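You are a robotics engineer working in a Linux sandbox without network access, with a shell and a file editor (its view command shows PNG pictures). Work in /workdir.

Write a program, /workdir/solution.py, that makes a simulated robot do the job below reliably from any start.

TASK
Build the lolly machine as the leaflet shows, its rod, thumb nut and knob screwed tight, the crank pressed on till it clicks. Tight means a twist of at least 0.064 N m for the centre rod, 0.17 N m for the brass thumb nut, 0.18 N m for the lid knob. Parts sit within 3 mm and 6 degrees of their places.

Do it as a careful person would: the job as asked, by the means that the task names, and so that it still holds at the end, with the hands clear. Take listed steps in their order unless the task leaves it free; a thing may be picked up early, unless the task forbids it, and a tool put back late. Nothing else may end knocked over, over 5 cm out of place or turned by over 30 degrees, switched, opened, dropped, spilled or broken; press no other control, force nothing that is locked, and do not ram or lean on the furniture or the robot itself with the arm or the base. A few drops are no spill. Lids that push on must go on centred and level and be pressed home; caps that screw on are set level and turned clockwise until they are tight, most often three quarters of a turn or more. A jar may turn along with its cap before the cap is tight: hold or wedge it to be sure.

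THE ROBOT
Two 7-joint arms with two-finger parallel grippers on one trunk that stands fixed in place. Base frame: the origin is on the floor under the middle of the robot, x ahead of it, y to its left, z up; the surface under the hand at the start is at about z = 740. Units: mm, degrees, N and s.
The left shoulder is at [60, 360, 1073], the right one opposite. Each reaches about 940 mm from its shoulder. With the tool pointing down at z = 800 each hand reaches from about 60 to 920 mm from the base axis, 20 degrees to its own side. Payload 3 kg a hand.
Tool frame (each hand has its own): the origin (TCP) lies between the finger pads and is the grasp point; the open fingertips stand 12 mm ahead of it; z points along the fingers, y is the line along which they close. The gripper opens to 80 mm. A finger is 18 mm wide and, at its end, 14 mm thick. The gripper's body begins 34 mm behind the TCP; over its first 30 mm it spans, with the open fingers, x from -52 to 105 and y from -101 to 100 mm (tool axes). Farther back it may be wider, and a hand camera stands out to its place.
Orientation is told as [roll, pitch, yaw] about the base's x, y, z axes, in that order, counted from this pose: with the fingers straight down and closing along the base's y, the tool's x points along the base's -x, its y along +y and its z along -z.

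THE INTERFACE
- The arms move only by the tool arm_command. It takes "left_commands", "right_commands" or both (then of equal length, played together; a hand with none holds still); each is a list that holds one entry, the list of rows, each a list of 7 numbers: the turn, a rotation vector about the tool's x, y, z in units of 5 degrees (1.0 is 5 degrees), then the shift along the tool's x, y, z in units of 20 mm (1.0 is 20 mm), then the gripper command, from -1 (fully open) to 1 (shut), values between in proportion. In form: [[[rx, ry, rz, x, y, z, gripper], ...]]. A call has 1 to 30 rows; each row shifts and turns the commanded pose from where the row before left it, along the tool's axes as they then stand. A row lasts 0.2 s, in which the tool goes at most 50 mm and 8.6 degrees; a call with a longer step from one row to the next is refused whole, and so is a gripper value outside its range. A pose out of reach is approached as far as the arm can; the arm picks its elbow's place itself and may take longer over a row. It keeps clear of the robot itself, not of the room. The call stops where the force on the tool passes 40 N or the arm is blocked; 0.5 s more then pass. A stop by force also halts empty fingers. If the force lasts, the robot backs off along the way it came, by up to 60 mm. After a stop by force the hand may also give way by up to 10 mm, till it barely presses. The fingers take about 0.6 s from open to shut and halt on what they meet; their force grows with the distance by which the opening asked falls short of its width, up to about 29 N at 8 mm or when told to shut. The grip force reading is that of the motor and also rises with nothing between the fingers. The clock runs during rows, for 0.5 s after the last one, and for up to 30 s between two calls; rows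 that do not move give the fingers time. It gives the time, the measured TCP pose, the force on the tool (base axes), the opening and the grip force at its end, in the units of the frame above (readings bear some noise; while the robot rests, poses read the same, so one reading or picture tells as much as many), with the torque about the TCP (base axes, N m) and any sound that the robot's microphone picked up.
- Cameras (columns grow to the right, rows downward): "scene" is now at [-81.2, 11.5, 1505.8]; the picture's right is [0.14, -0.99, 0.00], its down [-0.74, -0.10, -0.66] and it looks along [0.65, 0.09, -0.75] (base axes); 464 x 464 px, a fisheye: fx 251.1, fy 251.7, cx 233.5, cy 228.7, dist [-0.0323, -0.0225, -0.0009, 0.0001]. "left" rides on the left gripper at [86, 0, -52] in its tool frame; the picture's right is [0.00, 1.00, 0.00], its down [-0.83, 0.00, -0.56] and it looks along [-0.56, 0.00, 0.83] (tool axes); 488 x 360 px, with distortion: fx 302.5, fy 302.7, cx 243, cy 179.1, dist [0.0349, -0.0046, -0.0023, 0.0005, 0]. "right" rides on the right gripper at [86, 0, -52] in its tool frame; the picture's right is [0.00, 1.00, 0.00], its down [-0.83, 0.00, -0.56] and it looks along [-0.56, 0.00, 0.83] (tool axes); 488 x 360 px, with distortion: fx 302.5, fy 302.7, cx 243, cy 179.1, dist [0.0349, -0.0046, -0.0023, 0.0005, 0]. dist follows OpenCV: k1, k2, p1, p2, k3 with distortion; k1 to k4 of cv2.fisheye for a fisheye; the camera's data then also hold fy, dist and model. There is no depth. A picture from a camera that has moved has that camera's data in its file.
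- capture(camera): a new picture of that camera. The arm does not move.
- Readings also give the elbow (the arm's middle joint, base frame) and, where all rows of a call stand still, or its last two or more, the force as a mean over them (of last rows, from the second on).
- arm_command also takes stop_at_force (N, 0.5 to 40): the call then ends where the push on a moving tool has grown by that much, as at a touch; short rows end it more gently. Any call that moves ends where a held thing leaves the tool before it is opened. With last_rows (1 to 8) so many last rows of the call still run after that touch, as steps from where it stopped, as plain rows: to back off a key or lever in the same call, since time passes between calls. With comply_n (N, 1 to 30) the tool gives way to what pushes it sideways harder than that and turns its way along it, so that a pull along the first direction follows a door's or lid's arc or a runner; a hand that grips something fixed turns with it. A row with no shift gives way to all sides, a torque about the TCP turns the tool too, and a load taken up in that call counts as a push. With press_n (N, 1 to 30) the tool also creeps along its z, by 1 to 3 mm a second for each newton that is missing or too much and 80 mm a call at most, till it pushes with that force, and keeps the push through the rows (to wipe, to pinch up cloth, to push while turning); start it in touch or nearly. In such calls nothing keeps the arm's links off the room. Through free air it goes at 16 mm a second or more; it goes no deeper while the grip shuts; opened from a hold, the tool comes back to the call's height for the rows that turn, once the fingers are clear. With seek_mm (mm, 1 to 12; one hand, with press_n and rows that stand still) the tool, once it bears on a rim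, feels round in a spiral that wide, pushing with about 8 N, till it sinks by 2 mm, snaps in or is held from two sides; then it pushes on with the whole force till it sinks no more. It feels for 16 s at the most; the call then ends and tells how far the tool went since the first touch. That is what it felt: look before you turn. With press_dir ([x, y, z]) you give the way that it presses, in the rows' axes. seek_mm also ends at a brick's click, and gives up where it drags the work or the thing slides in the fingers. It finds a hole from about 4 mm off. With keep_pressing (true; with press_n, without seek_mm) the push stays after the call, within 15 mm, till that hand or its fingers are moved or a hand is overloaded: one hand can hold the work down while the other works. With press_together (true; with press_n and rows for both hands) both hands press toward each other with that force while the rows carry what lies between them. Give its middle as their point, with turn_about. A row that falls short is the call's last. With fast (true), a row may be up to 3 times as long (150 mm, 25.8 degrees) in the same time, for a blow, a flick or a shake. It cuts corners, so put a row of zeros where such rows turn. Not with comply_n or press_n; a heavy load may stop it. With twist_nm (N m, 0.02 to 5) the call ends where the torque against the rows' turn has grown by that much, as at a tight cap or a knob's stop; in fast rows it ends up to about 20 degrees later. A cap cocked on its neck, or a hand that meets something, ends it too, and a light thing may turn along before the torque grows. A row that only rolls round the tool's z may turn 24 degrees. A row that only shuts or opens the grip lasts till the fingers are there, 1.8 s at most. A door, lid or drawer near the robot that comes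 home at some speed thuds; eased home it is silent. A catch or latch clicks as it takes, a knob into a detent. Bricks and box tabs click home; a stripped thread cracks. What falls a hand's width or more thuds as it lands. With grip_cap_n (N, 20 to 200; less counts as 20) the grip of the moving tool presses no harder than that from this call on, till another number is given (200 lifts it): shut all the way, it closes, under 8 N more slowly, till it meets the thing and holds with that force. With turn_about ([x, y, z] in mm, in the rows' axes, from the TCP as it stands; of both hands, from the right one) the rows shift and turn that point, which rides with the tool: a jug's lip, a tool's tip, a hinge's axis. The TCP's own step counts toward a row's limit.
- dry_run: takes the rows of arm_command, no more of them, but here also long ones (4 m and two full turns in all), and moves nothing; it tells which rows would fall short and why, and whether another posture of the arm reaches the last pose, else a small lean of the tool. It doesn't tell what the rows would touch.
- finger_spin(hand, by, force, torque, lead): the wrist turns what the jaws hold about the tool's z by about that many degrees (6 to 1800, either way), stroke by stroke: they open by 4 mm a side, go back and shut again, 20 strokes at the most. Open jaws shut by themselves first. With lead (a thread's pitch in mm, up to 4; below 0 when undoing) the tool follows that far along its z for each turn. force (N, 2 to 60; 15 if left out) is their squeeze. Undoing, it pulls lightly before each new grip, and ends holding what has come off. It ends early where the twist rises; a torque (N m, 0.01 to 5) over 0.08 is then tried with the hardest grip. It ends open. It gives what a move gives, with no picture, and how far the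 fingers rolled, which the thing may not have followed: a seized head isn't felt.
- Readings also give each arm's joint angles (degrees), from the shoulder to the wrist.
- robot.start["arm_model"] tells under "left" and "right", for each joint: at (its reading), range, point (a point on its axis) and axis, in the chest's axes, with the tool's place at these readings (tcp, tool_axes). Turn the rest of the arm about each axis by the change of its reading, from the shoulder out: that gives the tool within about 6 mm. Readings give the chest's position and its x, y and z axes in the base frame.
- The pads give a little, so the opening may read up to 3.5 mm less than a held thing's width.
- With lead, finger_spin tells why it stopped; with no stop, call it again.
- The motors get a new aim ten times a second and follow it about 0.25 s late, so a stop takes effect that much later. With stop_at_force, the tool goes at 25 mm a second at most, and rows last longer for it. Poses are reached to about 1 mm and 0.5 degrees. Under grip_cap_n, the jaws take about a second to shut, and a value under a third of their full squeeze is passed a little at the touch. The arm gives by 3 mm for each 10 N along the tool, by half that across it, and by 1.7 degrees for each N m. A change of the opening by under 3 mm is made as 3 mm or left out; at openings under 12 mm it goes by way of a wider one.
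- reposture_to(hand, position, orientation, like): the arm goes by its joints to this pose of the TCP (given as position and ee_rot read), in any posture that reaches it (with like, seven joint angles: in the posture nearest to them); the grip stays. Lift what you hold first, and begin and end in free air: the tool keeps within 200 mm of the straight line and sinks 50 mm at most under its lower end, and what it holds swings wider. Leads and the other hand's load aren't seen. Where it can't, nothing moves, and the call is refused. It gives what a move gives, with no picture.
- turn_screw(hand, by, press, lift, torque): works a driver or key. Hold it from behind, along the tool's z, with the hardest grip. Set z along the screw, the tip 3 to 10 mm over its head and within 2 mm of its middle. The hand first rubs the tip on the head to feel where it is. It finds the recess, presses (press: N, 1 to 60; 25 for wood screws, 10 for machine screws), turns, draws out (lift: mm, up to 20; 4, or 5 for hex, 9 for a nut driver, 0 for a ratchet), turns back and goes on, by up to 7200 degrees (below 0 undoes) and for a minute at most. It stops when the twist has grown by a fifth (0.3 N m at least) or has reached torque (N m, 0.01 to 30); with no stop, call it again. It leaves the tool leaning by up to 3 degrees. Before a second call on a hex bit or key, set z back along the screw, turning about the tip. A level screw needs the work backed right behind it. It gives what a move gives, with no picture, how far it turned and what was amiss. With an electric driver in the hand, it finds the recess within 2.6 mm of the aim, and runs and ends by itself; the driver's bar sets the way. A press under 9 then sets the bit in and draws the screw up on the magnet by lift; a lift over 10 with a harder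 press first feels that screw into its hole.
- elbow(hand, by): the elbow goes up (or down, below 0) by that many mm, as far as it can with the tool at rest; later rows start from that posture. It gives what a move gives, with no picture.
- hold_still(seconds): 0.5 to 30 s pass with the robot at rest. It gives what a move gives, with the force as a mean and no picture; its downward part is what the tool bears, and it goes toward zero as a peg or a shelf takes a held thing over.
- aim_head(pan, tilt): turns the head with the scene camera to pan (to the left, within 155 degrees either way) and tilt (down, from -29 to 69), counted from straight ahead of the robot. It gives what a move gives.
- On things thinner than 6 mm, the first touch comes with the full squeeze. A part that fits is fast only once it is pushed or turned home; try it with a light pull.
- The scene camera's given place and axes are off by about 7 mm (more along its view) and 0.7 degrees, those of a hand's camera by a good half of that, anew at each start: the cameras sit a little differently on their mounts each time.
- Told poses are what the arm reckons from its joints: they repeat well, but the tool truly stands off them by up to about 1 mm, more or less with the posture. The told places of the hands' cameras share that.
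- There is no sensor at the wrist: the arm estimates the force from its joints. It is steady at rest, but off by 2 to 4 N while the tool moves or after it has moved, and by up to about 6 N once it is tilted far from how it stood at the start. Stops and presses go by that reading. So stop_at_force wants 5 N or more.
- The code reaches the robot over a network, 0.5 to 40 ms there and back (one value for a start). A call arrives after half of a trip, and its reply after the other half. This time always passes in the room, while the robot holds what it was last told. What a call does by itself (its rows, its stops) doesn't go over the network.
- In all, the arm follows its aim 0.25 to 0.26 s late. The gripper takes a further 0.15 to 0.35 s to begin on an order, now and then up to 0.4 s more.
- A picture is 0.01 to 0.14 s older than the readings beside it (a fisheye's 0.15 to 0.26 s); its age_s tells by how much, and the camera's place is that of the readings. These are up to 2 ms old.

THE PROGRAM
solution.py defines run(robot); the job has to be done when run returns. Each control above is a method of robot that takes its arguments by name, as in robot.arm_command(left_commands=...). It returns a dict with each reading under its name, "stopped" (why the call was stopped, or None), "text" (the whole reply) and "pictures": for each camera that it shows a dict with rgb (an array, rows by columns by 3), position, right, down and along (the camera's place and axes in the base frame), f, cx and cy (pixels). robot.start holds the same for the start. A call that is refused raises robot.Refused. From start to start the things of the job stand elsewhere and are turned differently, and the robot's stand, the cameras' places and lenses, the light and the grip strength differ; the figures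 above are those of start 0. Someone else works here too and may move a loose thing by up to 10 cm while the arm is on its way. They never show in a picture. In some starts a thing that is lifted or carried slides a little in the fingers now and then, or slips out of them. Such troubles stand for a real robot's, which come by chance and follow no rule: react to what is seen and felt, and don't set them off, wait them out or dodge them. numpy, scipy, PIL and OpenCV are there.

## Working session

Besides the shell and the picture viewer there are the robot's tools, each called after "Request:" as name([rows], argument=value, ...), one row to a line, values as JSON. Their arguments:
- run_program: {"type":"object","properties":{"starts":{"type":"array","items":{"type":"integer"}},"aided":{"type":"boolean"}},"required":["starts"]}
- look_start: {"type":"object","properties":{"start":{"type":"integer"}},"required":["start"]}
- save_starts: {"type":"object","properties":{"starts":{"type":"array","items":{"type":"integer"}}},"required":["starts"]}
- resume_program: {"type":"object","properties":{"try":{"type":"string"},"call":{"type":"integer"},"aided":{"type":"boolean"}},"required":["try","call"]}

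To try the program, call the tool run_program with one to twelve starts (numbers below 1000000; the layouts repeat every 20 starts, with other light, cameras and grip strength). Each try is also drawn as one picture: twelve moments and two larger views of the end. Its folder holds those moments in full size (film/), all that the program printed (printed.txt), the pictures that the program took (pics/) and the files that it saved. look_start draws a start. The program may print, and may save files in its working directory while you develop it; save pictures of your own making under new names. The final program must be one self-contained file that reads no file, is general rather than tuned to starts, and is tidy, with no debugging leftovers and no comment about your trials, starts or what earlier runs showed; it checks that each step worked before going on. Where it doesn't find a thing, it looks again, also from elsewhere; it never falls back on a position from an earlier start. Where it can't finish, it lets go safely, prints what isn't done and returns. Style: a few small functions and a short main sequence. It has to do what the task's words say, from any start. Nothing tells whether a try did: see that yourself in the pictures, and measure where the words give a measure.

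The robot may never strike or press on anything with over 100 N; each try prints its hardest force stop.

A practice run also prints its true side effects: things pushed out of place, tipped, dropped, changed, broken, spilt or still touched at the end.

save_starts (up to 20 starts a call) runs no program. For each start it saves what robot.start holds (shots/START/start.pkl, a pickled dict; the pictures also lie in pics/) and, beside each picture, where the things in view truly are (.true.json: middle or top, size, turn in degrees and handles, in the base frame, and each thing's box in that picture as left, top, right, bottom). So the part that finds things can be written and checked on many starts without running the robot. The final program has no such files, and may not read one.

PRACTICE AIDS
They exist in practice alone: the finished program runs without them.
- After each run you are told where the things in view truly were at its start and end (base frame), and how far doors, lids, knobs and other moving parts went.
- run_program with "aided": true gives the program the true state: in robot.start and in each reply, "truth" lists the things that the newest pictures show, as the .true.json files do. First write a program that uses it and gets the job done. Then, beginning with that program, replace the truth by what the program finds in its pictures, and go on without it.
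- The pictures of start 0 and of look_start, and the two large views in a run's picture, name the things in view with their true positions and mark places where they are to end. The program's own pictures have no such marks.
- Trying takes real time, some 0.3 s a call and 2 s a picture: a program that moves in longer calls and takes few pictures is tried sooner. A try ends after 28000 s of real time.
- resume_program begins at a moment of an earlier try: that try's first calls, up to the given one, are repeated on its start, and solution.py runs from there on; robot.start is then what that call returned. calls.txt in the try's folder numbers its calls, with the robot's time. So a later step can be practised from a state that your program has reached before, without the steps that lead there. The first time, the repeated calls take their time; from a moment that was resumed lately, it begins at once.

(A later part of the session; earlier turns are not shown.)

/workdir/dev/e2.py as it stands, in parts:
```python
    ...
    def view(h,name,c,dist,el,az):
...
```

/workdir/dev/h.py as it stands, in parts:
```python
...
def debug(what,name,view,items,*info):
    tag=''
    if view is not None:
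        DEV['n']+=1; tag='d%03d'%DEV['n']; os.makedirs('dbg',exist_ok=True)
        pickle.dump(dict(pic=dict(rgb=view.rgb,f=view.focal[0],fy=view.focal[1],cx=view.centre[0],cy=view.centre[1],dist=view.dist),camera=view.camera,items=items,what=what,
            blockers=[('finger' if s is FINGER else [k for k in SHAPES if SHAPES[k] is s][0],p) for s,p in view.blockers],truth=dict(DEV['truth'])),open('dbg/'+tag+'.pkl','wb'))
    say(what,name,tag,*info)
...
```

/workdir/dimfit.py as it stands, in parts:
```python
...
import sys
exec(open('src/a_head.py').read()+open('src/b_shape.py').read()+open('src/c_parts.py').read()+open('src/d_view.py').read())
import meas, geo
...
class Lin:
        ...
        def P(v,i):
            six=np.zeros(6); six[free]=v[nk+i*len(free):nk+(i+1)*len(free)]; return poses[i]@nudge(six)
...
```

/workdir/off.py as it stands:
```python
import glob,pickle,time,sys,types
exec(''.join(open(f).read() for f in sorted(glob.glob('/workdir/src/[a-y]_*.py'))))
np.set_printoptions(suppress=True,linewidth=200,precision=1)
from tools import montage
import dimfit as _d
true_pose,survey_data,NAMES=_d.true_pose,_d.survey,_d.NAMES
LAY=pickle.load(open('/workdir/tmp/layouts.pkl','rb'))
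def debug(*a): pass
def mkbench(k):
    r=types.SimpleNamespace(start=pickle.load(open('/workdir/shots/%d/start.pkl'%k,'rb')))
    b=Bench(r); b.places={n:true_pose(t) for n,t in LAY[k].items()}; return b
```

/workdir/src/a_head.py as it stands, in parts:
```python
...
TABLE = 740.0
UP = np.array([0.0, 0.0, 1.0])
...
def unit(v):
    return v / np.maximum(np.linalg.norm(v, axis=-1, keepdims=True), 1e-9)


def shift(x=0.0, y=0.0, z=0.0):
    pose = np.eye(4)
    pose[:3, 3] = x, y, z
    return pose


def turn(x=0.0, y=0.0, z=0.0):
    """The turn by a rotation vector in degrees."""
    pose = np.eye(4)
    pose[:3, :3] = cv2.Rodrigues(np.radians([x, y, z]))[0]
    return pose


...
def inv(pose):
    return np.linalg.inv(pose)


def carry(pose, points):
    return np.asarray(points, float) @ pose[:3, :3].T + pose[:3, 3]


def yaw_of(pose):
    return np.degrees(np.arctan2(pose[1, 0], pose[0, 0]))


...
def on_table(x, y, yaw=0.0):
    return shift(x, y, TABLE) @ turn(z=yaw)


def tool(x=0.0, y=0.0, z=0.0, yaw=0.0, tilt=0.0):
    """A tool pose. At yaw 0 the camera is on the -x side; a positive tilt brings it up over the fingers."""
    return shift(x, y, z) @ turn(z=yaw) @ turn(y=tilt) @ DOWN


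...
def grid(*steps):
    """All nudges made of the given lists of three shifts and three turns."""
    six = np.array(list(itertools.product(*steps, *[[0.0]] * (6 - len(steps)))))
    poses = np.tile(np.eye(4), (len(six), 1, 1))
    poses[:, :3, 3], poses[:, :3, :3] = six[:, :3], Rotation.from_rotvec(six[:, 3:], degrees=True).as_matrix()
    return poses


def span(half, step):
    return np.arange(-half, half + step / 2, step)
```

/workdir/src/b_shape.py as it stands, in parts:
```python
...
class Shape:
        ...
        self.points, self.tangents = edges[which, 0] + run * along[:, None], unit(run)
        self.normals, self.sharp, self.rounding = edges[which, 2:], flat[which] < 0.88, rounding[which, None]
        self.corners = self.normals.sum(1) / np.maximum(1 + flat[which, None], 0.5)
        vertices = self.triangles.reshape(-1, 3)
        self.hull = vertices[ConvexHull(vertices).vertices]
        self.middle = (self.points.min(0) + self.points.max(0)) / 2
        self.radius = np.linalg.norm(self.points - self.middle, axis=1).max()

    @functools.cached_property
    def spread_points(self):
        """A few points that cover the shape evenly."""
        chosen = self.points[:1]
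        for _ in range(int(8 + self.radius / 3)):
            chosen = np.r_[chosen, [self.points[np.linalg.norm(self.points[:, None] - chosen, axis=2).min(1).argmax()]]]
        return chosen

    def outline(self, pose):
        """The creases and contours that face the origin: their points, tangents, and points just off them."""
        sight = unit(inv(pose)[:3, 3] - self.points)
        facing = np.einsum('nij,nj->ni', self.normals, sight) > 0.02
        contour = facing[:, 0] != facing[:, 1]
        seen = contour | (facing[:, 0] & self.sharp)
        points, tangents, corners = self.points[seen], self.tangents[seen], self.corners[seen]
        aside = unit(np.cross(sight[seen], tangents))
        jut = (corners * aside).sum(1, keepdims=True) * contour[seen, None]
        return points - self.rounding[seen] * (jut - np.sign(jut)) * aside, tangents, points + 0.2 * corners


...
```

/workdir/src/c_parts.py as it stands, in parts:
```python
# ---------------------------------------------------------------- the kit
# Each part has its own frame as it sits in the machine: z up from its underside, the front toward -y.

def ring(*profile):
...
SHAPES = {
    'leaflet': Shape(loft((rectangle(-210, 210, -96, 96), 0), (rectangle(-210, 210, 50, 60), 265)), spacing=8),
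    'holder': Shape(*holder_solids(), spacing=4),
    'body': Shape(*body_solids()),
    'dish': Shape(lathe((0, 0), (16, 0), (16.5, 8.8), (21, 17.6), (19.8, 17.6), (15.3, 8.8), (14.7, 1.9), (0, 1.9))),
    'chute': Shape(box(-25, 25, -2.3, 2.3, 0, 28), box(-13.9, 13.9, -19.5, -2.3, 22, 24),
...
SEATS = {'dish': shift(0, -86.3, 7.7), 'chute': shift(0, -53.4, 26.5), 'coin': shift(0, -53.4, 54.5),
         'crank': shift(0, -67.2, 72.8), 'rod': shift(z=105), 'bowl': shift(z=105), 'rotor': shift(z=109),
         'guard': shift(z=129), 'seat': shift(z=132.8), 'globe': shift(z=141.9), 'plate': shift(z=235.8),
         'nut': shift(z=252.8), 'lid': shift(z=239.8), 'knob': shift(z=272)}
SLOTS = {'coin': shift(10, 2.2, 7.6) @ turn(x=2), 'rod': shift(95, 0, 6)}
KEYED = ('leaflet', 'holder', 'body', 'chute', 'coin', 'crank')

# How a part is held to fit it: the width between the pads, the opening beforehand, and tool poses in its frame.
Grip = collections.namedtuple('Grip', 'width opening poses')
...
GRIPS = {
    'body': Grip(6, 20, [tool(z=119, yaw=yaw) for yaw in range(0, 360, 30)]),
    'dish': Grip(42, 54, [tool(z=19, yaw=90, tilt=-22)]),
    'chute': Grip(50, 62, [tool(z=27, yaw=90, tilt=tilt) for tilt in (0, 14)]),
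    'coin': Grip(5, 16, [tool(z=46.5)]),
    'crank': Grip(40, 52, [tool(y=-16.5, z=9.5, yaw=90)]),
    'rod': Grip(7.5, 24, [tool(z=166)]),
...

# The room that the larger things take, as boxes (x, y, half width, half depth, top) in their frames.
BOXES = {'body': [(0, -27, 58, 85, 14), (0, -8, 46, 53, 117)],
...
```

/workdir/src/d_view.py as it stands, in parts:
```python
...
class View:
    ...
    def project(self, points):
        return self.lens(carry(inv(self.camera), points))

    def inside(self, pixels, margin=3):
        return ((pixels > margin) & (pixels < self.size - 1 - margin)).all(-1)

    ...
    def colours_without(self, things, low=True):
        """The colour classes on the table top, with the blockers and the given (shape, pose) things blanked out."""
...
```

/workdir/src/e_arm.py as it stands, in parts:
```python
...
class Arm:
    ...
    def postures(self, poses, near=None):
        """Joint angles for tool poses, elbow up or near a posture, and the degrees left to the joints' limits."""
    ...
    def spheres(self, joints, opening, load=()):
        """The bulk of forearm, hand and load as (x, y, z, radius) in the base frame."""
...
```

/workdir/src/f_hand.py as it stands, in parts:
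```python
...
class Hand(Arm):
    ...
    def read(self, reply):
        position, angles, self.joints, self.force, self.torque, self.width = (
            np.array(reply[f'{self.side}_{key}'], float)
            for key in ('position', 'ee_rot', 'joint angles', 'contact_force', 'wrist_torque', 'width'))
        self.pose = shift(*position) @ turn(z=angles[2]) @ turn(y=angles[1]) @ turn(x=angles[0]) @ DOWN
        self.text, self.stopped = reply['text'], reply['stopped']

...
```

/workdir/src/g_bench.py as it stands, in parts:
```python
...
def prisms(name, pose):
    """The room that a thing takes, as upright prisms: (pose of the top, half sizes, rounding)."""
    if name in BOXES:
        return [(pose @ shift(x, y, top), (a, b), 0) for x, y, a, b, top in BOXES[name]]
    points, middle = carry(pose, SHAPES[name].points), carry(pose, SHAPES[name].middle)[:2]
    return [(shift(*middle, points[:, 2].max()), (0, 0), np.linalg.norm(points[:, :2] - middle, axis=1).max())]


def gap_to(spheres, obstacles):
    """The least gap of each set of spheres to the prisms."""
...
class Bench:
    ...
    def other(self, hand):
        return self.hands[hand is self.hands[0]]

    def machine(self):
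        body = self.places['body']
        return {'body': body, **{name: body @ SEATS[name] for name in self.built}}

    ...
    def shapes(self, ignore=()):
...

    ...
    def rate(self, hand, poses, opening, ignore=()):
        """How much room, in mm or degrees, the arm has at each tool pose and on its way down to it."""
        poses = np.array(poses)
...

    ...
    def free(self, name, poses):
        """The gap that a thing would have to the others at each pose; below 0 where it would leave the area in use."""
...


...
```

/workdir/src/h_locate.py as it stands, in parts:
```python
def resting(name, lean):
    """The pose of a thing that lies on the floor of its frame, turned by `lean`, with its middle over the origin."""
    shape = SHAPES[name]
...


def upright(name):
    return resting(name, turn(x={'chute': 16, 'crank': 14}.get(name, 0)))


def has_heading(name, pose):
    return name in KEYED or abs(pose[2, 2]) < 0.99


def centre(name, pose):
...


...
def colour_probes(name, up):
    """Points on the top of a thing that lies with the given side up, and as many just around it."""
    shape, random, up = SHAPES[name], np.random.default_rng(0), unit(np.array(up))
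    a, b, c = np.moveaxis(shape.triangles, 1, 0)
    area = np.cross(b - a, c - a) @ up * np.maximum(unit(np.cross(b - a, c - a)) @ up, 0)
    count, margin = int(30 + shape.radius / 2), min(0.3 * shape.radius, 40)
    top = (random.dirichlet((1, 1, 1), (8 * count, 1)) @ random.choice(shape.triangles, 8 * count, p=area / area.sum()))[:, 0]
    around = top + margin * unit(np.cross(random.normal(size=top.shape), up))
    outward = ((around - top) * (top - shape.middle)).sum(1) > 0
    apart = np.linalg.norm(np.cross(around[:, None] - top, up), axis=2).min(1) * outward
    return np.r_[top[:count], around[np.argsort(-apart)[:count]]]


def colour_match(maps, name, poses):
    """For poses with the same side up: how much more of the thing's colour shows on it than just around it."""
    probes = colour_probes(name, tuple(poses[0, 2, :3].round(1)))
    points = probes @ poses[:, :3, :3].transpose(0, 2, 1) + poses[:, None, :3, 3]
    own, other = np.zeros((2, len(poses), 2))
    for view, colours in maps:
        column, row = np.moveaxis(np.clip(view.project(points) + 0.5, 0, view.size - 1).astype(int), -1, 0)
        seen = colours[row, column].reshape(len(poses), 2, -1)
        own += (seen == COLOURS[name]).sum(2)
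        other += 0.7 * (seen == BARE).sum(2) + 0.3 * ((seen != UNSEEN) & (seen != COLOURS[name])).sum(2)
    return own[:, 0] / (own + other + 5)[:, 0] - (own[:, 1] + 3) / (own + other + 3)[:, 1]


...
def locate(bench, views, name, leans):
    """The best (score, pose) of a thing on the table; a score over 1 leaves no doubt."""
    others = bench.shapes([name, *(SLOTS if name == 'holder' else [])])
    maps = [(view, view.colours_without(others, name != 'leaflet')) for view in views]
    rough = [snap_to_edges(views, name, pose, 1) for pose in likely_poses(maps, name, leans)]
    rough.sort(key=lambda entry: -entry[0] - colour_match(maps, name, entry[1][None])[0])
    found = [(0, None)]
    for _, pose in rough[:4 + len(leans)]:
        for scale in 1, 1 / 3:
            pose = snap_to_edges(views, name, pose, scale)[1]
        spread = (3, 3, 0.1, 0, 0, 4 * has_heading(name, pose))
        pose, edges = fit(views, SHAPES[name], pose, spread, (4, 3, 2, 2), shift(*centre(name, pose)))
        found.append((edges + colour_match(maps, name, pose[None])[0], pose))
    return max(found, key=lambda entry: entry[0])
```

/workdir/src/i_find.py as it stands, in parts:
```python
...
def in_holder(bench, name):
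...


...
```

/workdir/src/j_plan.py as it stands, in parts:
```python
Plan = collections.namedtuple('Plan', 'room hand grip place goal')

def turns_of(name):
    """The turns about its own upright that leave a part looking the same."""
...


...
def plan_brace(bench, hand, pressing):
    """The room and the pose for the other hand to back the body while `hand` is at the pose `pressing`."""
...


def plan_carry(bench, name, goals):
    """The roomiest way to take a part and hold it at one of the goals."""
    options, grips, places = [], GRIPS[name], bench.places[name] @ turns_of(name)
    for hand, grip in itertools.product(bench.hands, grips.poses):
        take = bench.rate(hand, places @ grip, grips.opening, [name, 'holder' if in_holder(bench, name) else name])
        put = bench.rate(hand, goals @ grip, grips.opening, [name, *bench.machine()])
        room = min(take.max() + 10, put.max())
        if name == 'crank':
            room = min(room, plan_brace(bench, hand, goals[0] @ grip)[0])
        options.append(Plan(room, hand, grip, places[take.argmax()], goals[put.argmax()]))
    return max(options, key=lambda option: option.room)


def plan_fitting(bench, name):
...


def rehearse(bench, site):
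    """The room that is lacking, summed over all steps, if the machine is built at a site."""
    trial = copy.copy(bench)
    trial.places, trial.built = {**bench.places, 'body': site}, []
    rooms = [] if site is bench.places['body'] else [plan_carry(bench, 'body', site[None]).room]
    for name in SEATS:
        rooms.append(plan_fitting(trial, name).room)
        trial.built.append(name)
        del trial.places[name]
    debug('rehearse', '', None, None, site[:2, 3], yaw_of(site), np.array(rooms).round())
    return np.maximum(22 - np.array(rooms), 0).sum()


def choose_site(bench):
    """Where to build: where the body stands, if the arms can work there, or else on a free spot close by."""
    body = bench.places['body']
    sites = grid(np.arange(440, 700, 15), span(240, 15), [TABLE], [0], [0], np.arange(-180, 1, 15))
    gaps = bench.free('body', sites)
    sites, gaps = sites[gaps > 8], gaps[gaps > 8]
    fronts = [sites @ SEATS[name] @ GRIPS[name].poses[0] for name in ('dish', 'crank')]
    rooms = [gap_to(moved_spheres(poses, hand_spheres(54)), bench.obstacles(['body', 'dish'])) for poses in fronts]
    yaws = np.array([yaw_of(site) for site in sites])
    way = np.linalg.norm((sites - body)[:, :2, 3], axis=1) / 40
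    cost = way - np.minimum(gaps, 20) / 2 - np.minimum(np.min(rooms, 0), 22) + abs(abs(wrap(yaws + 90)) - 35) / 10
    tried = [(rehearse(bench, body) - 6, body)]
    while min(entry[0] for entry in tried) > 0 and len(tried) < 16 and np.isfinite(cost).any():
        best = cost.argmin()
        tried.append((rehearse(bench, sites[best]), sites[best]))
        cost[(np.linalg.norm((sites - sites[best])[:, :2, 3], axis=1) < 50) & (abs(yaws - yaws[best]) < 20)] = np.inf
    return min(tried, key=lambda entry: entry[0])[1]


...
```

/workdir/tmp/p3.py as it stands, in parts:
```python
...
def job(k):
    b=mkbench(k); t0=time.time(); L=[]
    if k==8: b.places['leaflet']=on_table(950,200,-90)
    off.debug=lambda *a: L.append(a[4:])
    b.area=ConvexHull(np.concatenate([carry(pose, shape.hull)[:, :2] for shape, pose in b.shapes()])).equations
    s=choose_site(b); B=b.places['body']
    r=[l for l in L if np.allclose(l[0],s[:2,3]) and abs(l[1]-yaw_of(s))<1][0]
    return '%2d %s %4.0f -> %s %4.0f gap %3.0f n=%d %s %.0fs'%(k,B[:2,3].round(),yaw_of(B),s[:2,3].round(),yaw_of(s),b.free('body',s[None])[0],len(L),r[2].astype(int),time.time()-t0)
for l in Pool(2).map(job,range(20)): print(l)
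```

```bash
cd /workdir && python3 - <<'EOF'
p='src/c_parts.py'; s=open(p).read()
s=s.replace("[tool(z=27, yaw=90, tilt=tilt) for tilt in (0, 14)]","[tool(z=27, yaw=90), tool(z=27, yaw=90, tilt=14), tool(z=28.5, yaw=-90, tilt=20)]")
s=s.replace("[tool(y=-16.5, z=9.5, yaw=90)]","[tool(0, -16.5, 9.5, 90), tool(0, -16.5, 0, -90, 25) @ shift(z=-8.5)]")
open(p,'w').write(s)
p='src/j_plan.py'; s=open(p).read()
a=s.index("def rehearse("); b=s.index("def choose_site(")
s=s[:a]+'''def rehearse(bench, site, enough):
    """How cramped the steps would be with the machine at a site; it stops counting at `enough`."""
    trial = copy.copy(bench)
    trial.places, trial.built = {**bench.places, 'body': site}, []
    lack = 0 if site is bench.places['body'] else 20 + max(20 - plan_carry(bench, 'body', site[None]).room, 0) ** 2
    rooms = []
    for name in SEATS:
        rooms.append(plan_fitting(trial, name).room)
        lack += max(20 - rooms[-1], 0) ** 2
        if lack > enough:
            break
        trial.built.append(name)
        del trial.places[name]
    debug('rehearse', '', None, None, site[:2, 3], yaw_of(site), np.array(rooms).round())
    return lack


'''+s[b:]
a=s.index("    tried = [(rehearse"); b=s.index("\n\n# ------------")
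s=s[:a]+'''    best = rehearse(bench, body, np.inf), body
    for _ in range(50):
        if best[0] < 30 or not np.isfinite(cost).any():
            break
        k = cost.argmin()
        best = min(best, (rehearse(bench, sites[k], best[0]), sites[k]), key=lambda entry: entry[0])
        cost[(np.linalg.norm((sites - sites[k])[:, :2, 3], axis=1) < 40) & (yaws == yaws[k])] = np.inf
    return best[1]
'''+s[b:]
s=s.replace("np.arange(-180, 1, 15)","np.arange(-210, 31, 15)").replace("- 35) / 10","- 45) / 10")
open(p,'w').write(s)
EOF
export OMP_NUM_THREADS=1 OPENBLAS_NUM_THREADS=1; python3 - < tmp/p3.py
```

```text
 0 [499.  34.]  -58 -> [605.  90.]  -60 gap  18 n=47 [18 22 29 29 37 63 43 44 64 55 36 32 44 58] 29s
 1 [628.  -6.]  -88 -> [530.  75.]  -60 gap  10 n=51 [22 33 28 18 54 66 37 28 65 65  2 45  6 51] 53s
 2 [674. -20.]  -94 -> [695. -30.] -105 gap  24 n=51 [18 39 28 22 27 46 54 50 60 57 30 28 17 23] 22s
 3 [732. -67.]   53 -> [695. -30.]  -60 gap  25 n=51 [23 30 16 10 27 51 48 39 34 57 30 27 30 22] 32s
 4 [ 728. -257.] -101 -> [ 620. -210.]  -75 gap  26 n=51 [23 26 22 12 58 51 44 45 48 61 25 33 33 33] 29s
 5 [617.  -6.]  -43 -> [680. -15.] -150 gap  20 n=51 [26 16 29 31 30 59 35 56 64 58 32 31 33 26] 33s
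 6 [688. -83.]  -99 -> [680.  15.]  -30 gap  52 n=51 [ 21  23  16 -15  25  50  55  36  54  55  33  31  26  26] 45s
 7 [532. -56.] -102 -> [545. -60.]  -30 gap  50 n=10 [22 35 22 36 56 64 33 63 30 64 39 42 46 23] 8s
 8 [496.  34.]   60 -> [545.   0.] -105 gap  53 n=19 [22 25 24 27 63 49 63 56 53 63 30 27 36 36] 19s
 9 [577. -93.] -170 -> [605. -75.]  -45 gap  32 n=4 [22 23 20 39 61 49 60 62 63 64 33 36 38 56] 4s
10 [784.  88.]   84 -> [695. 120.] -150 gap   9 n=51 [18 12 20 29 18 52 54 24 38 44 44 43 36 39] 30s
11 [685. 340.]  151 -> [590. 135.]    0 gap  19 n=51 [23  2 29 18 38 18 31 46 50 55 50 12 26 51] 36s
12 [610.  85.]  -96 -> [575.  45.] -150 gap  33 n=51 [17 14 15  7 50 46 28 67 66 64 34 38 11 20] 36s
13 [548. 159.]   -2 -> [545. 150.]  165 gap  24 n=51 [33 10 23 15 33 51 17 62 68 59 46 46 35 29] 34s
14 [ 491. -119.]  117 -> [ 491. -119.]  117 gap  44 n=51 [21 31 20  9 40 65 36 59 43 64 31 -8 27 33] 43s
15 [ 538. -133.]  -86 -> [ 545. -135.] -105 gap  45 n=51 [18 36 28 15 48 54 55 59 51 64  7 38 36 22] 43s
16 [ 609. -107.]   93 -> [650. -90.] -135 gap  43 n=4 [19 31 28 20 52 55 62 51 60 64 22 35 38 36] 4s
17 [677.  -6.] -161 -> [677.  -6.] -161 gap  72 n=1 [38 17 28 32 29 58 46 33 45 56 29 30 30 25] 2s
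18 [616.  87.]  -90 -> [616.  87.]  -90 gap  37 n=1 [17 49 23 16 28 65 48 50 37 54 57 30 46 57] 1s
19 [661. -50.]   85 -> [650.   0.]  -75 gap  21 n=51 [ 24 -11  21   2  38  64  39  59  55  60  26  17  40  34] 33s
```

```bash
cd /workdir && cat > tmp/p4.py <<'EOF'
from off import *
for k in range(20):
    b=mkbench(k); B=b.places.pop('body')
    for n in SEATS:
        g=GRIPS[n]; P=b.places[n]@turns_of(n); ig=[n,'holder' if n in SLOTS else n]
        R=[(b.rate(h,P@gr,g.opening,ig).max(),h,gr) for h in b.hands for gr in g.poses]
        if max(r[0] for r in R)<8:
            print(k,n,b.places[n][:2,3],round(yaw_of(b.places[n])))
            for r,h,gr in R:
                p=(P@gr)[b.rate(h,P@gr,g.opening,ig).argmax()][None]; j,s=h.postures(p); sp=h.spheres(j,g.opening)
                w=min((gap_to(sp[:,i:i+1],prisms(m,q))[0].round(),m,i) for m,q in b.places.items() if m not in ig for i in range(sp.shape[1]))
                print('     ',h.side,round(r),'slack',s.round(),j[0].round(),w)
        del b.places[n]
EOF
python3 - < tmp/p4.py
```

```text
1 plate [ 820. -109.] 73
      left -99 slack [-99.] [ 32.  98.  -0.   0.   0.  78. 105.] (np.float64(33.0), 'lid', 0)
      right -8 slack [-8.] [  18.   83.   -0.   27.   -0.   69. -160.] (np.float64(51.0), 'leaflet', 14)
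3 coin [378.79 252.38] -88
      left 6 slack [7.] [ 19.   8.  -2. 167.  -8.   3. -63.] (np.float64(17.0), 'rod', 18)
      right 1 slack [2.] [  63.   46.   -0.   93.   -2.   40. -207.] (np.float64(17.0), 'rod', 18)
5 chute [430.5    9.44] 88
      left 6 slack [51.] [  39.   32.    2.  123.   14.   39. -154.] (np.float64(6.0), 'holder', 10)
      left -4 slack [43.] [  42.   29.    1.  131.    3.   21. -142.] (np.float64(-4.0), 'rod', 16)
      left 6 slack [59.] [ 35.  40.   2. 108.  20.  65.  21.] (np.float64(6.0), 'holder', 1)
      right 6 slack [53.] [  40.   33.    2.  121.   16.   39. -150.] (np.float64(6.0), 'holder', 10)
      right -4 slack [45.] [  44.   30.    1.  129.    3.   22. -137.] (np.float64(-4.0), 'rod', 16)
      right 6 slack [59.] [ 35.  40.   2. 107.  23.  64.  24.] (np.float64(6.0), 'holder', 1)
6 coin [367.77 221.75] -86
      left 6 slack [7.] [ 24.   8.  -2. 167. -10.   3. -53.] (np.float64(19.0), 'rod', 18)
      right -1 slack [-0.] [  63.   41.   -0.  102.   -3.   36. -209.] (np.float64(19.0), 'rod', 18)
6 crank [377.    45.33] -180
      left -25 slack [27.] [ 20.  27.  27. 147.  49.  -3. -96.] (np.float64(-25.0), 'rod', 22)
      left -34 slack [32.] [ 25.  26.  12. 142. 113.  28.  15.] (np.float64(-34.0), 'rod', 21)
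      right -25 slack [4.] [  56.   34.   -2.  120.  -12.   37. -205.] (np.float64(-25.0), 'rod', 22)
      right -34 slack [53.] [ 61.  46.  -2. 100. -19.  71. -19.] (np.float64(-34.0), 'rod', 21)
10 chute [650.39 327.74] -82
      left 1 slack [35.] [  7.  35.  -5. 127. -11.   2.  23.] (np.float64(1.0), 'crank', 0)
      left 2 slack [55.] [  3.  35.  -0. 119.  -1.  23.  12.] (np.float64(2.0), 'crank', 0)
      left -15 slack [5.] [  25.   43.  -20.  133.   -1.  -28. -156.] (np.float64(-15.0), 'rod', 24)
      right -99 slack [-99.] [52. 99. -5.  0. -6. 66. 46.] (np.float64(16.0), 'rod', 24)
      right -99 slack [-99.] [50. 97. -0.  0. -1. 77. 42.] (np.float64(15.0), 'bowl', 10)
      right -99 slack [-99.] [  54.  101.   -9.    4.  -20.   52. -122.] (np.float64(11.0), 'rod', 24)
11 chute [580.39 295.26] -98
      left -9 slack [27.] [  6.  30.   1. 140.   1.  -6.  -2.] (np.float64(-9.0), 'coin', 19)
      left -8 slack [41.] [  7.  29.   0. 133.   0.  16.  -1.] (np.float64(-8.0), 'rod', 24)
      left -19 slack [-6.] [   5.   38.    2.  145.    0.  -39. -182.] (np.float64(-19.0), 'coin', 18)
      right -99 slack [-99.] [ 55.  89.  -3.  19. -12.  65.  68.] (np.float64(-29.0), 'rod', 23)
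      right -99 slack [-99.] [52. 98. -1.  0. -1. 79. 61.] (np.float64(-16.0), 'rod', 23)
      right -19 slack [9.] [ 60.  77.  -6.  44. -36.  50. -91.] (np.float64(-19.0), 'coin', 18)
12 coin [382.8 276. ] -90
      left 5 slack [6.] [ 15.   8.  -1. 168.  -6.   2. -70.] (np.float64(18.0), 'rod', 18)
      right 4 slack [4.] [  64.   49.   -0.   86.   -2.   44. -205.] (np.float64(17.0), 'rod', 23)
12 lid [785. -33.] 110
      left -99 slack [-99.] [  28.   98.   -0.    1.    0.   79. -222.] (np.float64(54.0), 'holder', 27)
      right 3 slack [3.] [24. 78.  0. 38. -0. 64. 79.] (np.float64(73.0), 'leaflet', 7)
13 chute [373.56 416.69] 96
      left 0 slack [17.] [ -10.   15.   -0.  157.   -3.   24. -182.] (np.float64(0.0), 'holder', 1)
      left 0 slack [9.] [ -10.   14.   -0.  165.   -1.    3. -183.] (np.float64(0.0), 'holder', 1)
      left 0 slack [31.] [ -9.  22.  -0. 143.  -2.  51.  -1.] (np.float64(-0.0), 'holder', 10)
      right -99 slack [-99.] [  64.   97.    5.    0.    8.   88. -122.] (np.float64(0.0), 'holder', 0)
      right -99 slack [-99.] [  67.   98.    1.    0.    1.   80. -119.] (np.float64(-10.0), 'holder', 0)
      right -99 slack [-99.] [60. 97.  9.  0. 18. 98. 56.] (np.float64(10.0), 'coin', 14)
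13 crank [657.4 301.4] -13
      left 5 slack [11.] [ 13.  39.  -4. 114. -24.  29. 108.] (np.float64(5.0), 'leaflet', 14)
      left 6 slack [56.] [ 22.  43.  -7. 108. -52.  45. -44.] (np.float64(6.0), 'leaflet', 5)
      right -99 slack [-99.] [ 46.  99.   3.   2.   5.  65. -33.] (np.float64(-6.0), 'rod', 25)
      right -12 slack [-3.] [ 42.  85.   9.  37.  28.  28. 122.] (np.float64(-12.0), 'rod', 25)
15 plate [ 327. -444.] 149
      left -99 slack [-99.] [  72.   98.    0.    0.   -0.   79. -139.] (np.float64(134.0), 'nut', 14)
      right -3 slack [1.] [-17.  14.  -0. 173.  -0.  -7.  89.] (np.float64(133.0), 'lid', 5)
17 chute [581.03 371.45] -74
      left -5 slack [28.] [ 10.  30. -11. 140. -12.  -5.  29.] (np.float64(-5.0), 'coin', 19)
      left 7 slack [40.] [ -1.  29.  -0. 134.  -1.  16.  16.] (np.float64(7.0), 'bowl', 1)
      left -2 slack [-2.] [  26.   40.  -21.  145.    6.  -35. -157.] (np.float64(5.0), 'holder', 18)
      right -99 slack [-99.] [57. 99. -4.  1. -6. 66. 43.] (np.float64(-35.0), 'rod', 23)
      right -99 slack [-99.] [55. 98. -0.  0. -1. 77. 39.] (np.float64(-14.0), 'rod', 23)
      right -99 slack [-99.] [  59.  100.  -10.    6.  -19.   50. -124.] (np.float64(-33.0), 'rod', 23)
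18 crank [584.12 244.26] -145
      left -24 slack [40.] [  3.  32.  11. 133.  37.   7. -80.] (np.float64(-24.0), 'rod', 23)
      left 7 slack [46.] [ -8.  33.  17. 128. 107.  21.  26.] (np.float64(7.0), 'rod', 8)
      right -99 slack [-99.] [ 54.  92.  -4.  13. -10.  79. 111.] (np.float64(-27.0), 'rod', 24)
      right -99 slack [-99.] [ 60. 100. -10.   0. -24.  94. -65.] (np.float64(-21.0), 'rod', 22)
19 chute [671.57 230.09] 66
      left -21 slack [20.] [  13.   48.   -0.   91.   -3.   57. -189.] (np.float64(-21.0), 'leaflet', 19)
      left -21 slack [18.] [  12.   42.   -0.  105.   -1.   35. -191.] (np.float64(-21.0), 'leaflet', 19)
      left -31 slack [27.] [14. 63. -1. 62. -5. 90. -8.] (np.float64(-31.0), 'leaflet', 22)
      right -99 slack [-99.] [  40.   97.    5.    0.    9.   86. -117.] (np.float64(6.0), 'rotor', 0)
      right -99 slack [-99.] [  43.   97.    1.    0.    1.   80. -113.] (np.float64(4.0), 'rod', 25)
      right -99 slack [-99.] [35. 98.  9.  0. 20. 95. 61.] (np.float64(8.0), 'rotor', 9)
19 crank [485.4  42.6] -103
      left -22 slack [31.] [ 48.  31. -13. 138. -22.  -2.  48.] (np.float64(-22.0), 'rod', 23)
      left -26 slack [-3.] [ 97.  62. -55. 143. -22. -36. -99.] (np.float64(-26.0), 'rod', 16)
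      right -8 slack [32.] [ 51.  36.  -7. 122. -29.  17.  87.] (np.float64(-8.0), 'rod', 8)
      right -26 slack [55.] [ 62.  38. -14. 119. -79.  27. -41.] (np.float64(-26.0), 'rod', 16)
19 nut [ 824. -149.] 114
      left -99 slack [-99.] [  34.   98.   -0.    0.    0.   77. -212.] (np.float64(56.0), 'holder', 27)
      right 7 slack [7.] [  15.   76.    0.   42.   -0.   62. -189.] (np.float64(168.0), 'lid', 5)
```

```bash
cd /workdir && python3 - <<'EOF'
p='src/c_parts.py'; s=open(p).read()
a=s.index("# How a part is held"); b=s.index("# The room that the larger")
s=s[:a]+'''# How a part may be held to fit it: the tool's pose in the part's frame, and the width between the pads.
Grip = collections.namedtuple('Grip', 'pose width')
GRIPS = {
    'body': [Grip(tool(z=119, yaw=yaw), 6) for yaw in range(0, 360, 30)],
    'dish': [Grip(tool(z=19, yaw=90, tilt=-22), 42)],
    'chute': [Grip(tool(0, 0, *pose), 50) for pose in ((27, 90, 0), (27, 90, 14), (28.5, -90, 20))],
    'coin': [Grip(tool(z=46.5), 5)],
    'crank': [Grip(tool(0, -16.5, 0, yaw, tilt) @ shift(z=-9), 40) for yaw, tilt in ((90, 0), (-90, 20))],
    'rod': [Grip(tool(z=166), 7.5)],
    'bowl': [Grip(tool(0, y, 28, tilt=45) @ shift(z=-5), 3.5) for y in (-30.2, 30.2)],
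    'rotor': [Grip(tool(z=23.5, tilt=45) @ shift(z=-3), 22)],
    'guard': [Grip(tool(z=17, tilt=45) @ shift(z=-3), 22)],
    'seat': [Grip(tool(0, y, 22.5, tilt=45) @ shift(z=-3), 3) for y in (-32.2, 32.2)],
    'globe': [Grip(tool(z=102, tilt=tilt) @ shift(z=-3), 60) for tilt in (-40, 40)],
    'plate': [Grip(tool(z=22.5), 22)],
    'nut': [Grip(tool(z=14.5), 23)],
    'lid': [Grip(tool(z=15), 68)],
    'knob': [Grip(tool(z=17), 28)],
}

'''+s[b:]
s=s.replace("KEYED = (","REVERSIBLE = ('crank', 'globe', 'nut')\nKEYED = (")
open(p,'w').write(s)

p='src/b_shape.py'; s=open(p).read()
s=s.replace('''    @functools.cached_property
    def spread_points''','''    def scatter(self, count, up=None):
        """Points strewn over the surface, or over the faces that are turned up."""
        a, b, c = np.moveaxis(self.triangles, 1, 0)
        normals, random = np.cross(b - a, c - a), np.random.default_rng(0)
        area = np.linalg.norm(normals, axis=1) * (1 if up is None else np.maximum(unit(normals) @ up, 0) ** 2)
        return (random.dirichlet((1, 1, 1), (count, 1)) @ random.choice(self.triangles, count, p=area / area.sum()))[:, 0]

    @functools.cached_property
    def spread_points''')
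open(p,'w').write(s)

p='src/h_locate.py'; s=open(p).read()
a=s.index("    shape, random, up ="); b=s.index("    outward =")
s=s[:a]+'''    shape, up = SHAPES[name], unit(np.array(up))
    count, margin = int(30 + shape.radius / 2), min(0.3 * shape.radius, 40)
    top = shape.scatter(8 * count, up)
    around = top + margin * unit(np.cross(np.random.default_rng(1).normal(size=top.shape), up))
'''+s[b:]
s=s.replace('''def has_heading(''','''@functools.cache
def leans_of(name):
    """The ways in which a part can come to rest, from upright to the farthest from it."""
    shape, leans = SHAPES[name], {}
    around = shape.hull - shape.scatter(3000).mean(0)
    for up in -ConvexHull(shape.hull).equations[:, :3]:
        heights = -(unit(up + 0.02 * grid(*[(0, -1, 1)] * 3)[:, :3, 3]) @ around.T).min(1)
        roll = np.degrees(np.arcsin(up[0])) if name in KEYED else 0
        pitch = np.degrees(np.arctan2(up[1], up[2]) if name in KEYED else np.arccos(np.clip(up[2], -1, 1)))
        if heights.min() > heights[0] - 0.03 and (up[2] > -0.01 or name not in REVERSIBLE):
            lean = resting(name, turn(y=-roll) @ turn(x=pitch))
            if all(lean[2, :3] @ other[2, :3] < 0.985 for other in leans.values()):
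                leans[abs(roll) > 12, abs(pitch - 16), roll] = lean
    return [leans[key] for key in sorted(leans)]


def has_heading(''')
open(p,'w').write(s)
EOF
cat > tmp/x.py <<'EOF'
from off import *
for n in ['body',*SEATS]:
    print(n,[(int(np.degrees(np.arcsin(l[2,0]))),int(np.degrees(np.arctan2(l[2,1],l[2,2])))) for l in leans_of(n)])
EOF
python3 - < tmp/x.py
```

```text
body [(0, 0), (0, 124), (0, -101), (-2, -160), (-64, 133), (64, 133), (-78, 178), (78, -178)]
dish [(0, 0), (0, 74), (0, 180)]
chute [(0, 18), (0, 90), (0, -90), (0, 166), (-57, 90), (57, 90)]
coin [(0, 26), (0, 0), (-6, 52), (6, 52), (0, 90), (0, -90), (-1, 128), (0, -180), (-90, 0), (-16, 54), (17, 56), (26, 65), (-26, 65), (37, 95), (-31, 102), (27, 107), (-22, 110), (90, -180)]
crank [(0, 13), (0, 90), (0, -90), (-90, 0), (90, 0), (-32, -57), (36, -74), (-38, -81), (40, -90)]
rod [(0, 0), (0, 90), (0, 180)]
bowl [(0, 0), (0, 90), (0, 180)]
rotor [(0, 0), (0, 90), (0, 180)]
guard [(0, 0), (0, 139), (0, 180)]
seat [(0, 0), (0, 90), (0, 180)]
globe [(0, 0), (0, 67), (0, 85)]
plate [(0, 0), (0, 90), (0, 180)]
nut [(0, 0), (0, 90)]
lid [(0, 0), (0, 98), (0, 168), (0, 180)]
knob [(0, 0), (0, 54), (0, 90), (0, 180)]
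```

```bash
cd /workdir && python3 - <<'EOF'
p='src/h_locate.py'; s=open(p).read()
s=s.replace("{'chute': 16, 'crank': 14}","{'chute': 16, 'crank': 14, 'coin': 25}")
s=s.replace("    return [leans[key] for key in sorted(leans)]","    return [upright(name)] + [leans[key] for key in sorted(leans)[1:]]")
s=s.replace('''def colour_match(maps, name, poses):
    """For poses with the same side up: how much more of the thing's colour shows on it than just around it."""
''','''def colour_counts(maps, name, poses):
    """For poses with the same side up: how many probes show the thing's colour and how many don't, on it and around it."""
''').replace('''    return own[:, 0] / (own + other + 5)''','''    return own, other


def colour_match(maps, name, poses):
    own, other = colour_counts(maps, name, poses)
    return own[:, 0] / (own + other + 5)''')
s=s.replace('''    others = bench.shapes([name, *(SLOTS if name == 'holder' else [])])
    maps = [(view, view.colours_without(others, name != 'leaflet')) for view in views]
''','''    maps = colour_maps(bench, views, name)
''').replace('''def colour_counts(''','''def colour_maps(bench, views, name):
    others = bench.shapes([name, *{'holder': SLOTS, 'body': bench.built}.get(name, ())])
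    return [(view, view.colours_without(others, name != 'leaflet')) for view in views]


def colour_counts(''')
s+='''def gone(bench, view):
    """The things that the picture should show and doesn't."""
    names = []
    for name, pose in bench.places.items():
        if name != 'leaflet' and not in_holder(bench, name) and view.inside(view.project(centre(name, pose))):
            own, other = (count[0, 0] for count in colour_counts(colour_maps(bench, [view], name), name, pose[None]))
            if other > 14 + 2 * own:
                names.append(name)
    return names


'''
open(p,'w').write(s)

p='src/j_plan.py'; s=open(p).read()
s=s.replace("'room hand grip place goal'","'take put hand grip place goal'")
a=s.index("def plan_carry("); b=s.index("def choose_site(")
s=s[:a]+'''def opening_for(grip):
    return min(grip.width + 12, 80)


def rate_taking(bench, hand, name, grip, places):
    return bench.rate(hand, places @ grip.pose, opening_for(grip), [name, 'holder' if in_holder(bench, name) else name])


def plan_carry(bench, name, grips, goals, braced=False):
    """The roomiest way to take a part and hold it at one of the goals."""
    options, place = [], bench.places[name]
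    places = place[None] if has_heading(name, place) else place @ turns_of(name)
    near = 'body' in bench.places and np.linalg.norm((goals[0] - bench.places['body'])[:2, 3]) < 100
    for hand, grip in itertools.product(bench.hands, grips):
        take = rate_taking(bench, hand, name, grip, places)
        put = bench.rate(hand, goals @ grip.pose, opening_for(grip), [name, *(bench.machine() if near else ())])
        if braced:
            put = np.minimum(put, plan_brace(bench, hand, goals[0] @ grip.pose)[0])
        options.append(Plan(take.max(), put.max(), hand, grip, places[take.argmax()], goals[put.argmax()]))
    return max(options, key=lambda plan: min(max(plan.take, -8) + 12, plan.put) + 0.01 * plan.put)


def plan_fitting(bench, name):
    turns = grid([0], [0], [0], [0], [0], (0, -8, 8, -16, 16)) if name == 'dish' else turns_of(name)
    return plan_carry(bench, name, GRIPS[name], bench.places['body'] @ SEATS[name] @ turns, name == 'crank')


def pinches(name, poses):
    """Grips whose pads meet opposite faces of a part, with the hand clear of the table at each of the part's poses."""
    points, up, grips = SHAPES[name].scatter(2500), poses[0][2, :3], []
    corners = np.array([(-9, 0, 12), (9, 0, 12), (-54, 0, -47), (98, 0, -50), (-70, 0, -205), (70, 0, -205)])
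    axes = np.eye(3) if name in KEYED else [unit(np.cross(up + (0, 1e-4, 0), UP))]
    for axis, sign, tilt in itertools.product([axis for axis in axes if abs(axis @ up) < 0.2], (1, -1), range(-40, 66, 5)):
        frame = np.eye(4)
        frame[:3, :3] = Rotation.align_vectors([sign * axis, up], np.eye(3)[1:], [1e4, 1])[0].as_matrix()
        frame = frame @ tool(tilt=tilt)
        local = carry(inv(frame), points)
        spots = local[:400] + np.random.default_rng(0).uniform(-7, 7, (400, 3))
        heights = [carry(pose @ frame, spots[:, None] + corners)[..., 2].min(1) for pose in poses]
        spots = spots[np.min(heights, 0) > TABLE + 2]
        x, y, z = abs(local[:, 0] - spots[:, :1]), local[:, 1], local[:, 2] - spots[:, 2:]
        swept, pad = (x < 11) & (z < 14), (x < 7) & (abs(z - 2) < 7)
        high, low = np.where(swept, y, -99).max(1), np.where(swept, y, 99).min(1)
        touch = np.minimum((pad & (y > high[:, None] - 0.6)).sum(1), (pad & (y < low[:, None] + 0.6)).sum(1))
        touch = touch * (high - low < 72) * (z.min(1) > -33)
        if touch.max(initial=0) > 4:
            k = touch.argmax()
            grips.append((touch[k], Grip(frame @ shift(spots[k, 0], (high + low)[k] / 2, spots[k, 2]), (high - low)[k])))
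    return [grip for touch, grip in grips if touch > 0.6 * max(touch for touch, _ in grips)]


def free_places(bench, name, lean):
    """Poses for a part on roomy spots of the table, from which it can be taken up to be fitted."""
    spots = grid(np.arange(400, 700, 25), span(425, 25), [TABLE + 1.5])
    away = [np.linalg.norm((spots - bench.places[thing])[:, :2, 3], axis=1) for thing in ('body', name)]
    merit = np.minimum(bench.free(name, spots @ lean), 50) + np.minimum(away[0], 220) / 4 - away[1] / 20
    yaws = grid([0], [0], [0], [0], [0], range(0, 360, 30))
    spots = (spots[np.argsort(-merit)[:12:2], None] @ yaws).reshape(-1, 4, 4)
    room = np.max([rate_taking(bench, hand, name, grip, spots @ upright(name))
                   for hand, grip in itertools.product(bench.hands, GRIPS[name])], 0)
    return spots[room > min(room.max() - 5, 15)] @ lean


def plan_setting(bench, name):
    """A way to put a part on a free spot with one hand: upright, or else lying so that it can be righted next."""
    place, leans = bench.places[name], leans_of(name)
    present = np.argmax([lean[2, :3] @ place[2, :3] for lean in leans])
    for lean, short in itertools.product(leans[:max(present, 1) if name in KEYED else 1], (0, 12, 22)):
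        lean = resting(name, lean @ turn(*short * unit(np.cross(place[2, :3], lean[2, :3]))))
        grips = pinches(name, [place, shift(z=TABLE + 1.5) @ lean])
        plan = grips and plan_carry(bench, name, grips, free_places(bench, name, lean))
        if plan and min(plan.take, plan.put) > 0:
            return plan
    return None


def rehearse(bench, site, enough):
    """How cramped the steps would be with the machine at a site; it stops counting at `enough`."""
    trial, lack, rooms = copy.copy(bench), 0, []
    trial.places, trial.built = {**bench.places, 'body': site}, []
    if site is not bench.places['body']:
        lack = 25 + max(15 - min(plan_carry(bench, 'body', GRIPS['body'], site[None])[:2]), 0) ** 2
    for name in SEATS:
        plan = plan_fitting(trial, name)
        rooms.append(plan[:2])
        lack += max(20 - plan.put, 0) ** 2 + np.clip(6 - plan.take, 0, 8) ** 2
        if lack > enough:
            break
        trial.built.append(name)
        del trial.places[name]
    debug('rehearse', '', None, None, site[:2, 3], yaw_of(site), np.array(rooms).round())
    return lack


'''+s[b:]
s=s.replace("GRIPS[name].poses[0]","GRIPS[name][0].pose").replace("range(50)","range(40)").replace("best[0] < 30","best[0] < 35")
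open(p,'w').write(s)
p='tmp/p3.py'; s=open(p).read()
s=s.replace("r[2].astype(int)","' '.join('%s %d/%d'%(n[:3],a,c) for n,(a,c) in zip(SEATS,r[2]) if a<6 or c<20)")
open(p,'w').write(s)
EOF
cat > tmp/p5.py <<'EOF'
from off import *
def area(b): b.area=ConvexHull(np.concatenate([carry(pose, shape.hull)[:, :2] for shape, pose in b.shapes()])).equations
def ang(l): return (int(np.degrees(np.arcsin(l[2,0]))),int(np.degrees(np.arctan2(l[2,1],l[2,2]))))
def tilt(T): return int(round(np.degrees(np.arctan2(T[2,0],-T[2,2]))))
def show(n,b):
    t=time.time(); p=plan_setting(b,n)
    print(n,ang(b.places[n]),'->',p and (ang(p.goal),p.hand.side,int(p.take),int(p.put),'w',round(float(p.grip.width),1),'at',p.grip.pose[:3,3].round().tolist(),'tilts',tilt(p.place@p.grip.pose),tilt(p.goal@p.grip.pose),p.goal[:2,3].round().tolist()),'%.0fs'%(time.time()-t))
for k,n in (1,'plate'),(6,'crank'),(11,'chute'),(19,'chute'),(19,'crank'),(15,'plate'):
    b=mkbench(k); area(b); show(n,b)
for n in SEATS:
    if n=='rod': continue
    for l in leans_of(n)[1:]:
        b=mkbench(18); area(b); b.places={m:b.places[m] for m in('body','holder','leaflet')}; b.places[n]=on_table(500,-250,80)@l; show(n,b)
EOF
export OMP_NUM_THREADS=1 OPENBLAS_NUM_THREADS=1; python3 - < tmp/p5.py
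```

```text
plate (0, 0) -> ((0, 0), 'right', 26, 46, 'w', 59.6, 'at', [0.0, -4.0, 16.0], 'tilts', 10, 10, [675.0, -225.0]) 1s
crank (0, 14) -> ((0, 14), 'right', 19, 36, 'w', 39.6, 'at', [0.0, -14.0, 8.0], 'tilts', -10, -10, [550.0, 64.0]) 1s
chute (0, 16) -> None 4s
chute (0, 16) -> ((0, 16), 'left', 10, 21, 'w', 27.8, 'at', [0.0, -16.0, 19.0], 'tilts', 0, 0, [656.0, 286.0]) 1s
crank (0, 14) -> ((0, 14), 'right', 24, 35, 'w', 39.6, 'at', [0.0, -14.0, 7.0], 'tilts', 0, 0, [466.0, 55.0]) 1s
plate (0, 0) -> ((0, 0), 'right', 3, 55, 'w', 59.6, 'at', [0.0, -4.0, 16.0], 'tilts', 10, 10, [675.0, -325.0]) 0s
dish (0, 74) -> ((0, 0), 'right', 41, 57, 'w', 41.6, 'at', [0.0, -0.0, 17.0], 'tilts', -20, 54, [475.0, -225.0]) 0s
dish (0, 180) -> None 0s
chute (0, 90) -> ((0, 16), 'right', 40, 58, 'w', 50.0, 'at', [0.0, 1.0, 16.0], 'tilts', -25, 49, [461.0, -219.0]) 2s
chute (0, -90) -> ((0, 3), 'left', 41, 40, 'w', 27.8, 'at', [0.0, -19.0, 25.0], 'tilts', 55, -39, [520.0, -233.0]) 0s
chute (0, 166) -> ((0, 90), 'right', 41, 57, 'w', 50.0, 'at', [0.0, 2.0, 11.0], 'tilts', -20, 57, [482.0, -238.0]) 1s
chute (-57, 90) -> ((0, 16), 'right', 47, 47, 'w', 28.0, 'at', [-9.0, 6.0, 14.0], 'tilts', 65, 8, [475.0, -263.0]) 2s
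chute (57, 90) -> ((0, 16), 'right', 34, 46, 'w', 28.0, 'at', [1.0, -0.0, 14.0], 'tilts', 20, 77, [513.0, -275.0]) 2s
coin (0, 0) -> ((0, 25), 'right', 48, 59, 'w', 5.0, 'at', [-12.0, 0.0, 43.0], 'tilts', 55, 55, [434.0, -216.0]) 3s
coin (-6, 52) -> ((0, 25), 'right', 44, 57, 'w', 50.0, 'at', [0.0, -2.0, 39.0], 'tilts', 65, 38, [481.0, -250.0]) 2s
coin (6, 52) -> ((0, 25), 'right', 46, 60, 'w', 50.0, 'at', [0.0, 2.0, 40.0], 'tilts', 65, 38, [484.0, -209.0]) 2s
coin (0, 90) -> ((0, 25), 'right', 41, 60, 'w', 50.0, 'at', [0.0, 2.0, 33.0], 'tilts', -20, 45, [494.0, -200.0]) 4s
coin (0, -90) -> ((0, 3), 'right', 38, 45, 'w', 26.1, 'at', [-0.0, -21.0, 19.0], 'tilts', 25, -155, [555.0, -216.0]) 1s
coin (-1, 128) -> ((0, 25), 'right', 41, 55, 'w', 50.0, 'at', [-0.0, 8.0, 33.0], 'tilts', -35, 68, [509.0, -291.0]) 0s
coin (0, -180) -> ((-7, 74), 'right', 45, 48, 'w', 50.0, 'at', [0.0, 5.0, 8.0], 'tilts', 65, -41, [563.0, -271.0]) 0s
coin (-90, 0) -> ((0, 25), 'right', 50, 62, 'w', 5.0, 'at', [-18.0, 0.0, 41.0], 'tilts', 60, -30, [491.0, -241.0]) 1s
coin (-16, 54) -> None 0s
coin (17, 56) -> None 0s
coin (26, 65) -> None 0s
coin (-26, 65) -> None 0s
coin (37, 95) -> ((0, 25), 'right', 36, 49, 'w', 46.0, 'at', [3.0, 2.0, 23.0], 'tilts', 20, 58, [509.0, -266.0]) 2s
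coin (-31, 102) -> ((0, 25), 'right', 55, 54, 'w', 46.0, 'at', [0.0, 2.0, 23.0], 'tilts', 45, 13, [500.0, -256.0]) 2s
coin (27, 107) -> None 0s
coin (-22, 110) -> None 0s
coin (90, -180) -> ((0, 25), 'right', 48, 54, 'w', 46.0, 'at', [4.0, 2.0, 23.0], 'tilts', 60, -30, [516.0, -284.0]) 2s
crank (0, 90) -> ((0, 14), 'right', 39, 49, 'w', 15.5, 'at', [3.0, -3.0, 0.0], 'tilts', 30, 30, [470.0, -266.0]) 2s
crank (0, -90) -> ((0, 2), 'right', 44, 45, 'w', 9.8, 'at', [-16.0, -20.0, -0.0], 'tilts', 45, -135, [480.0, -265.0]) 2s
crank (-90, 0) -> ((0, 14), 'right', 52, 59, 'w', 22.0, 'at', [-4.0, -11.0, 6.0], 'tilts', 55, -35, [520.0, -259.0]) 1s
crank (90, 0) -> ((0, 14), 'left', 40, 40, 'w', 9.8, 'at', [15.0, -16.0, 0.0], 'tilts', 55, -35, [441.0, -230.0]) 1s
crank (-32, -57) -> None 0s
crank (36, -74) -> None 0s
crank (-38, -81) -> ((-7, 4), 'right', 33, 45, 'w', 9.8, 'at', [-14.0, -21.0, 0.0], 'tilts', 5, 87, [534.0, -281.0]) 2s
crank (40, -90) -> ((7, 4), 'right', 48, 49, 'w', 9.8, 'at', [17.0, -20.0, -0.0], 'tilts', 65, -16, [511.0, -275.0]) 1s
bowl (0, 90) -> ((0, 0), 'right', 41, 56, 'w', 64.6, 'at', [-0.0, -2.0, 30.0], 'tilts', -25, 65, [450.0, -250.0]) 1s
bowl (0, 180) -> None 0s
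rotor (0, 90) -> ((0, 0), 'right', 49, 52, 'w', 54.6, 'at', [0.0, 4.0, 16.0], 'tilts', 60, -30, [525.0, -200.0]) 0s
rotor (0, 180) -> None 0s
guard (0, 139) -> None 0s
guard (0, 180) -> None 0s
seat (0, 90) -> ((0, 0), 'right', 46, 51, 'w', 67.7, 'at', [-0.0, 5.0, 17.0], 'tilts', 65, -25, [550.0, -250.0]) 0s
seat (0, 180) -> None 0s
globe (0, 67) -> ((0, 0), 'right', 43, 53, 'w', 59.9, 'at', [-0.0, -1.0, 103.0], 'tilts', 10, -58, [525.0, -250.0]) 0s
globe (0, 85) -> ((0, 0), 'right', 56, 54, 'w', 59.9, 'at', [-0.0, -1.0, 103.0], 'tilts', 25, -61, [525.0, -250.0]) 0s
plate (0, 90) -> ((0, 0), 'right', 39, 58, 'w', 59.6, 'at', [0.0, -0.0, 15.0], 'tilts', -40, 50, [500.0, -250.0]) 0s
plate (0, 180) -> None 0s
nut (0, 90) -> ((0, 0), 'right', 39, 57, 'w', 23.3, 'at', [0.0, 6.0, 18.0], 'tilts', -35, 55, [475.0, -225.0]) 0s
lid (0, 98) -> ((0, 0), 'right', 46, 43, 'w', 67.7, 'at', [0.0, -1.0, 17.0], 'tilts', 65, -33, [475.0, -200.0]) 0s
lid (0, 168) -> None 0s
lid (0, 180) -> None 0s
knob (0, 54) -> ((0, 0), 'right', 41, 59, 'w', 27.7, 'at', [0.0, -1.0, 17.0], 'tilts', -20, 34, [525.0, -250.0]) 1s
knob (0, 90) -> ((0, 0), 'right', 39, 56, 'w', 27.7, 'at', [0.0, 6.0, 18.0], 'tilts', -35, 55, [500.0, -275.0]) 0s
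knob (0, 180) -> None 0s
```

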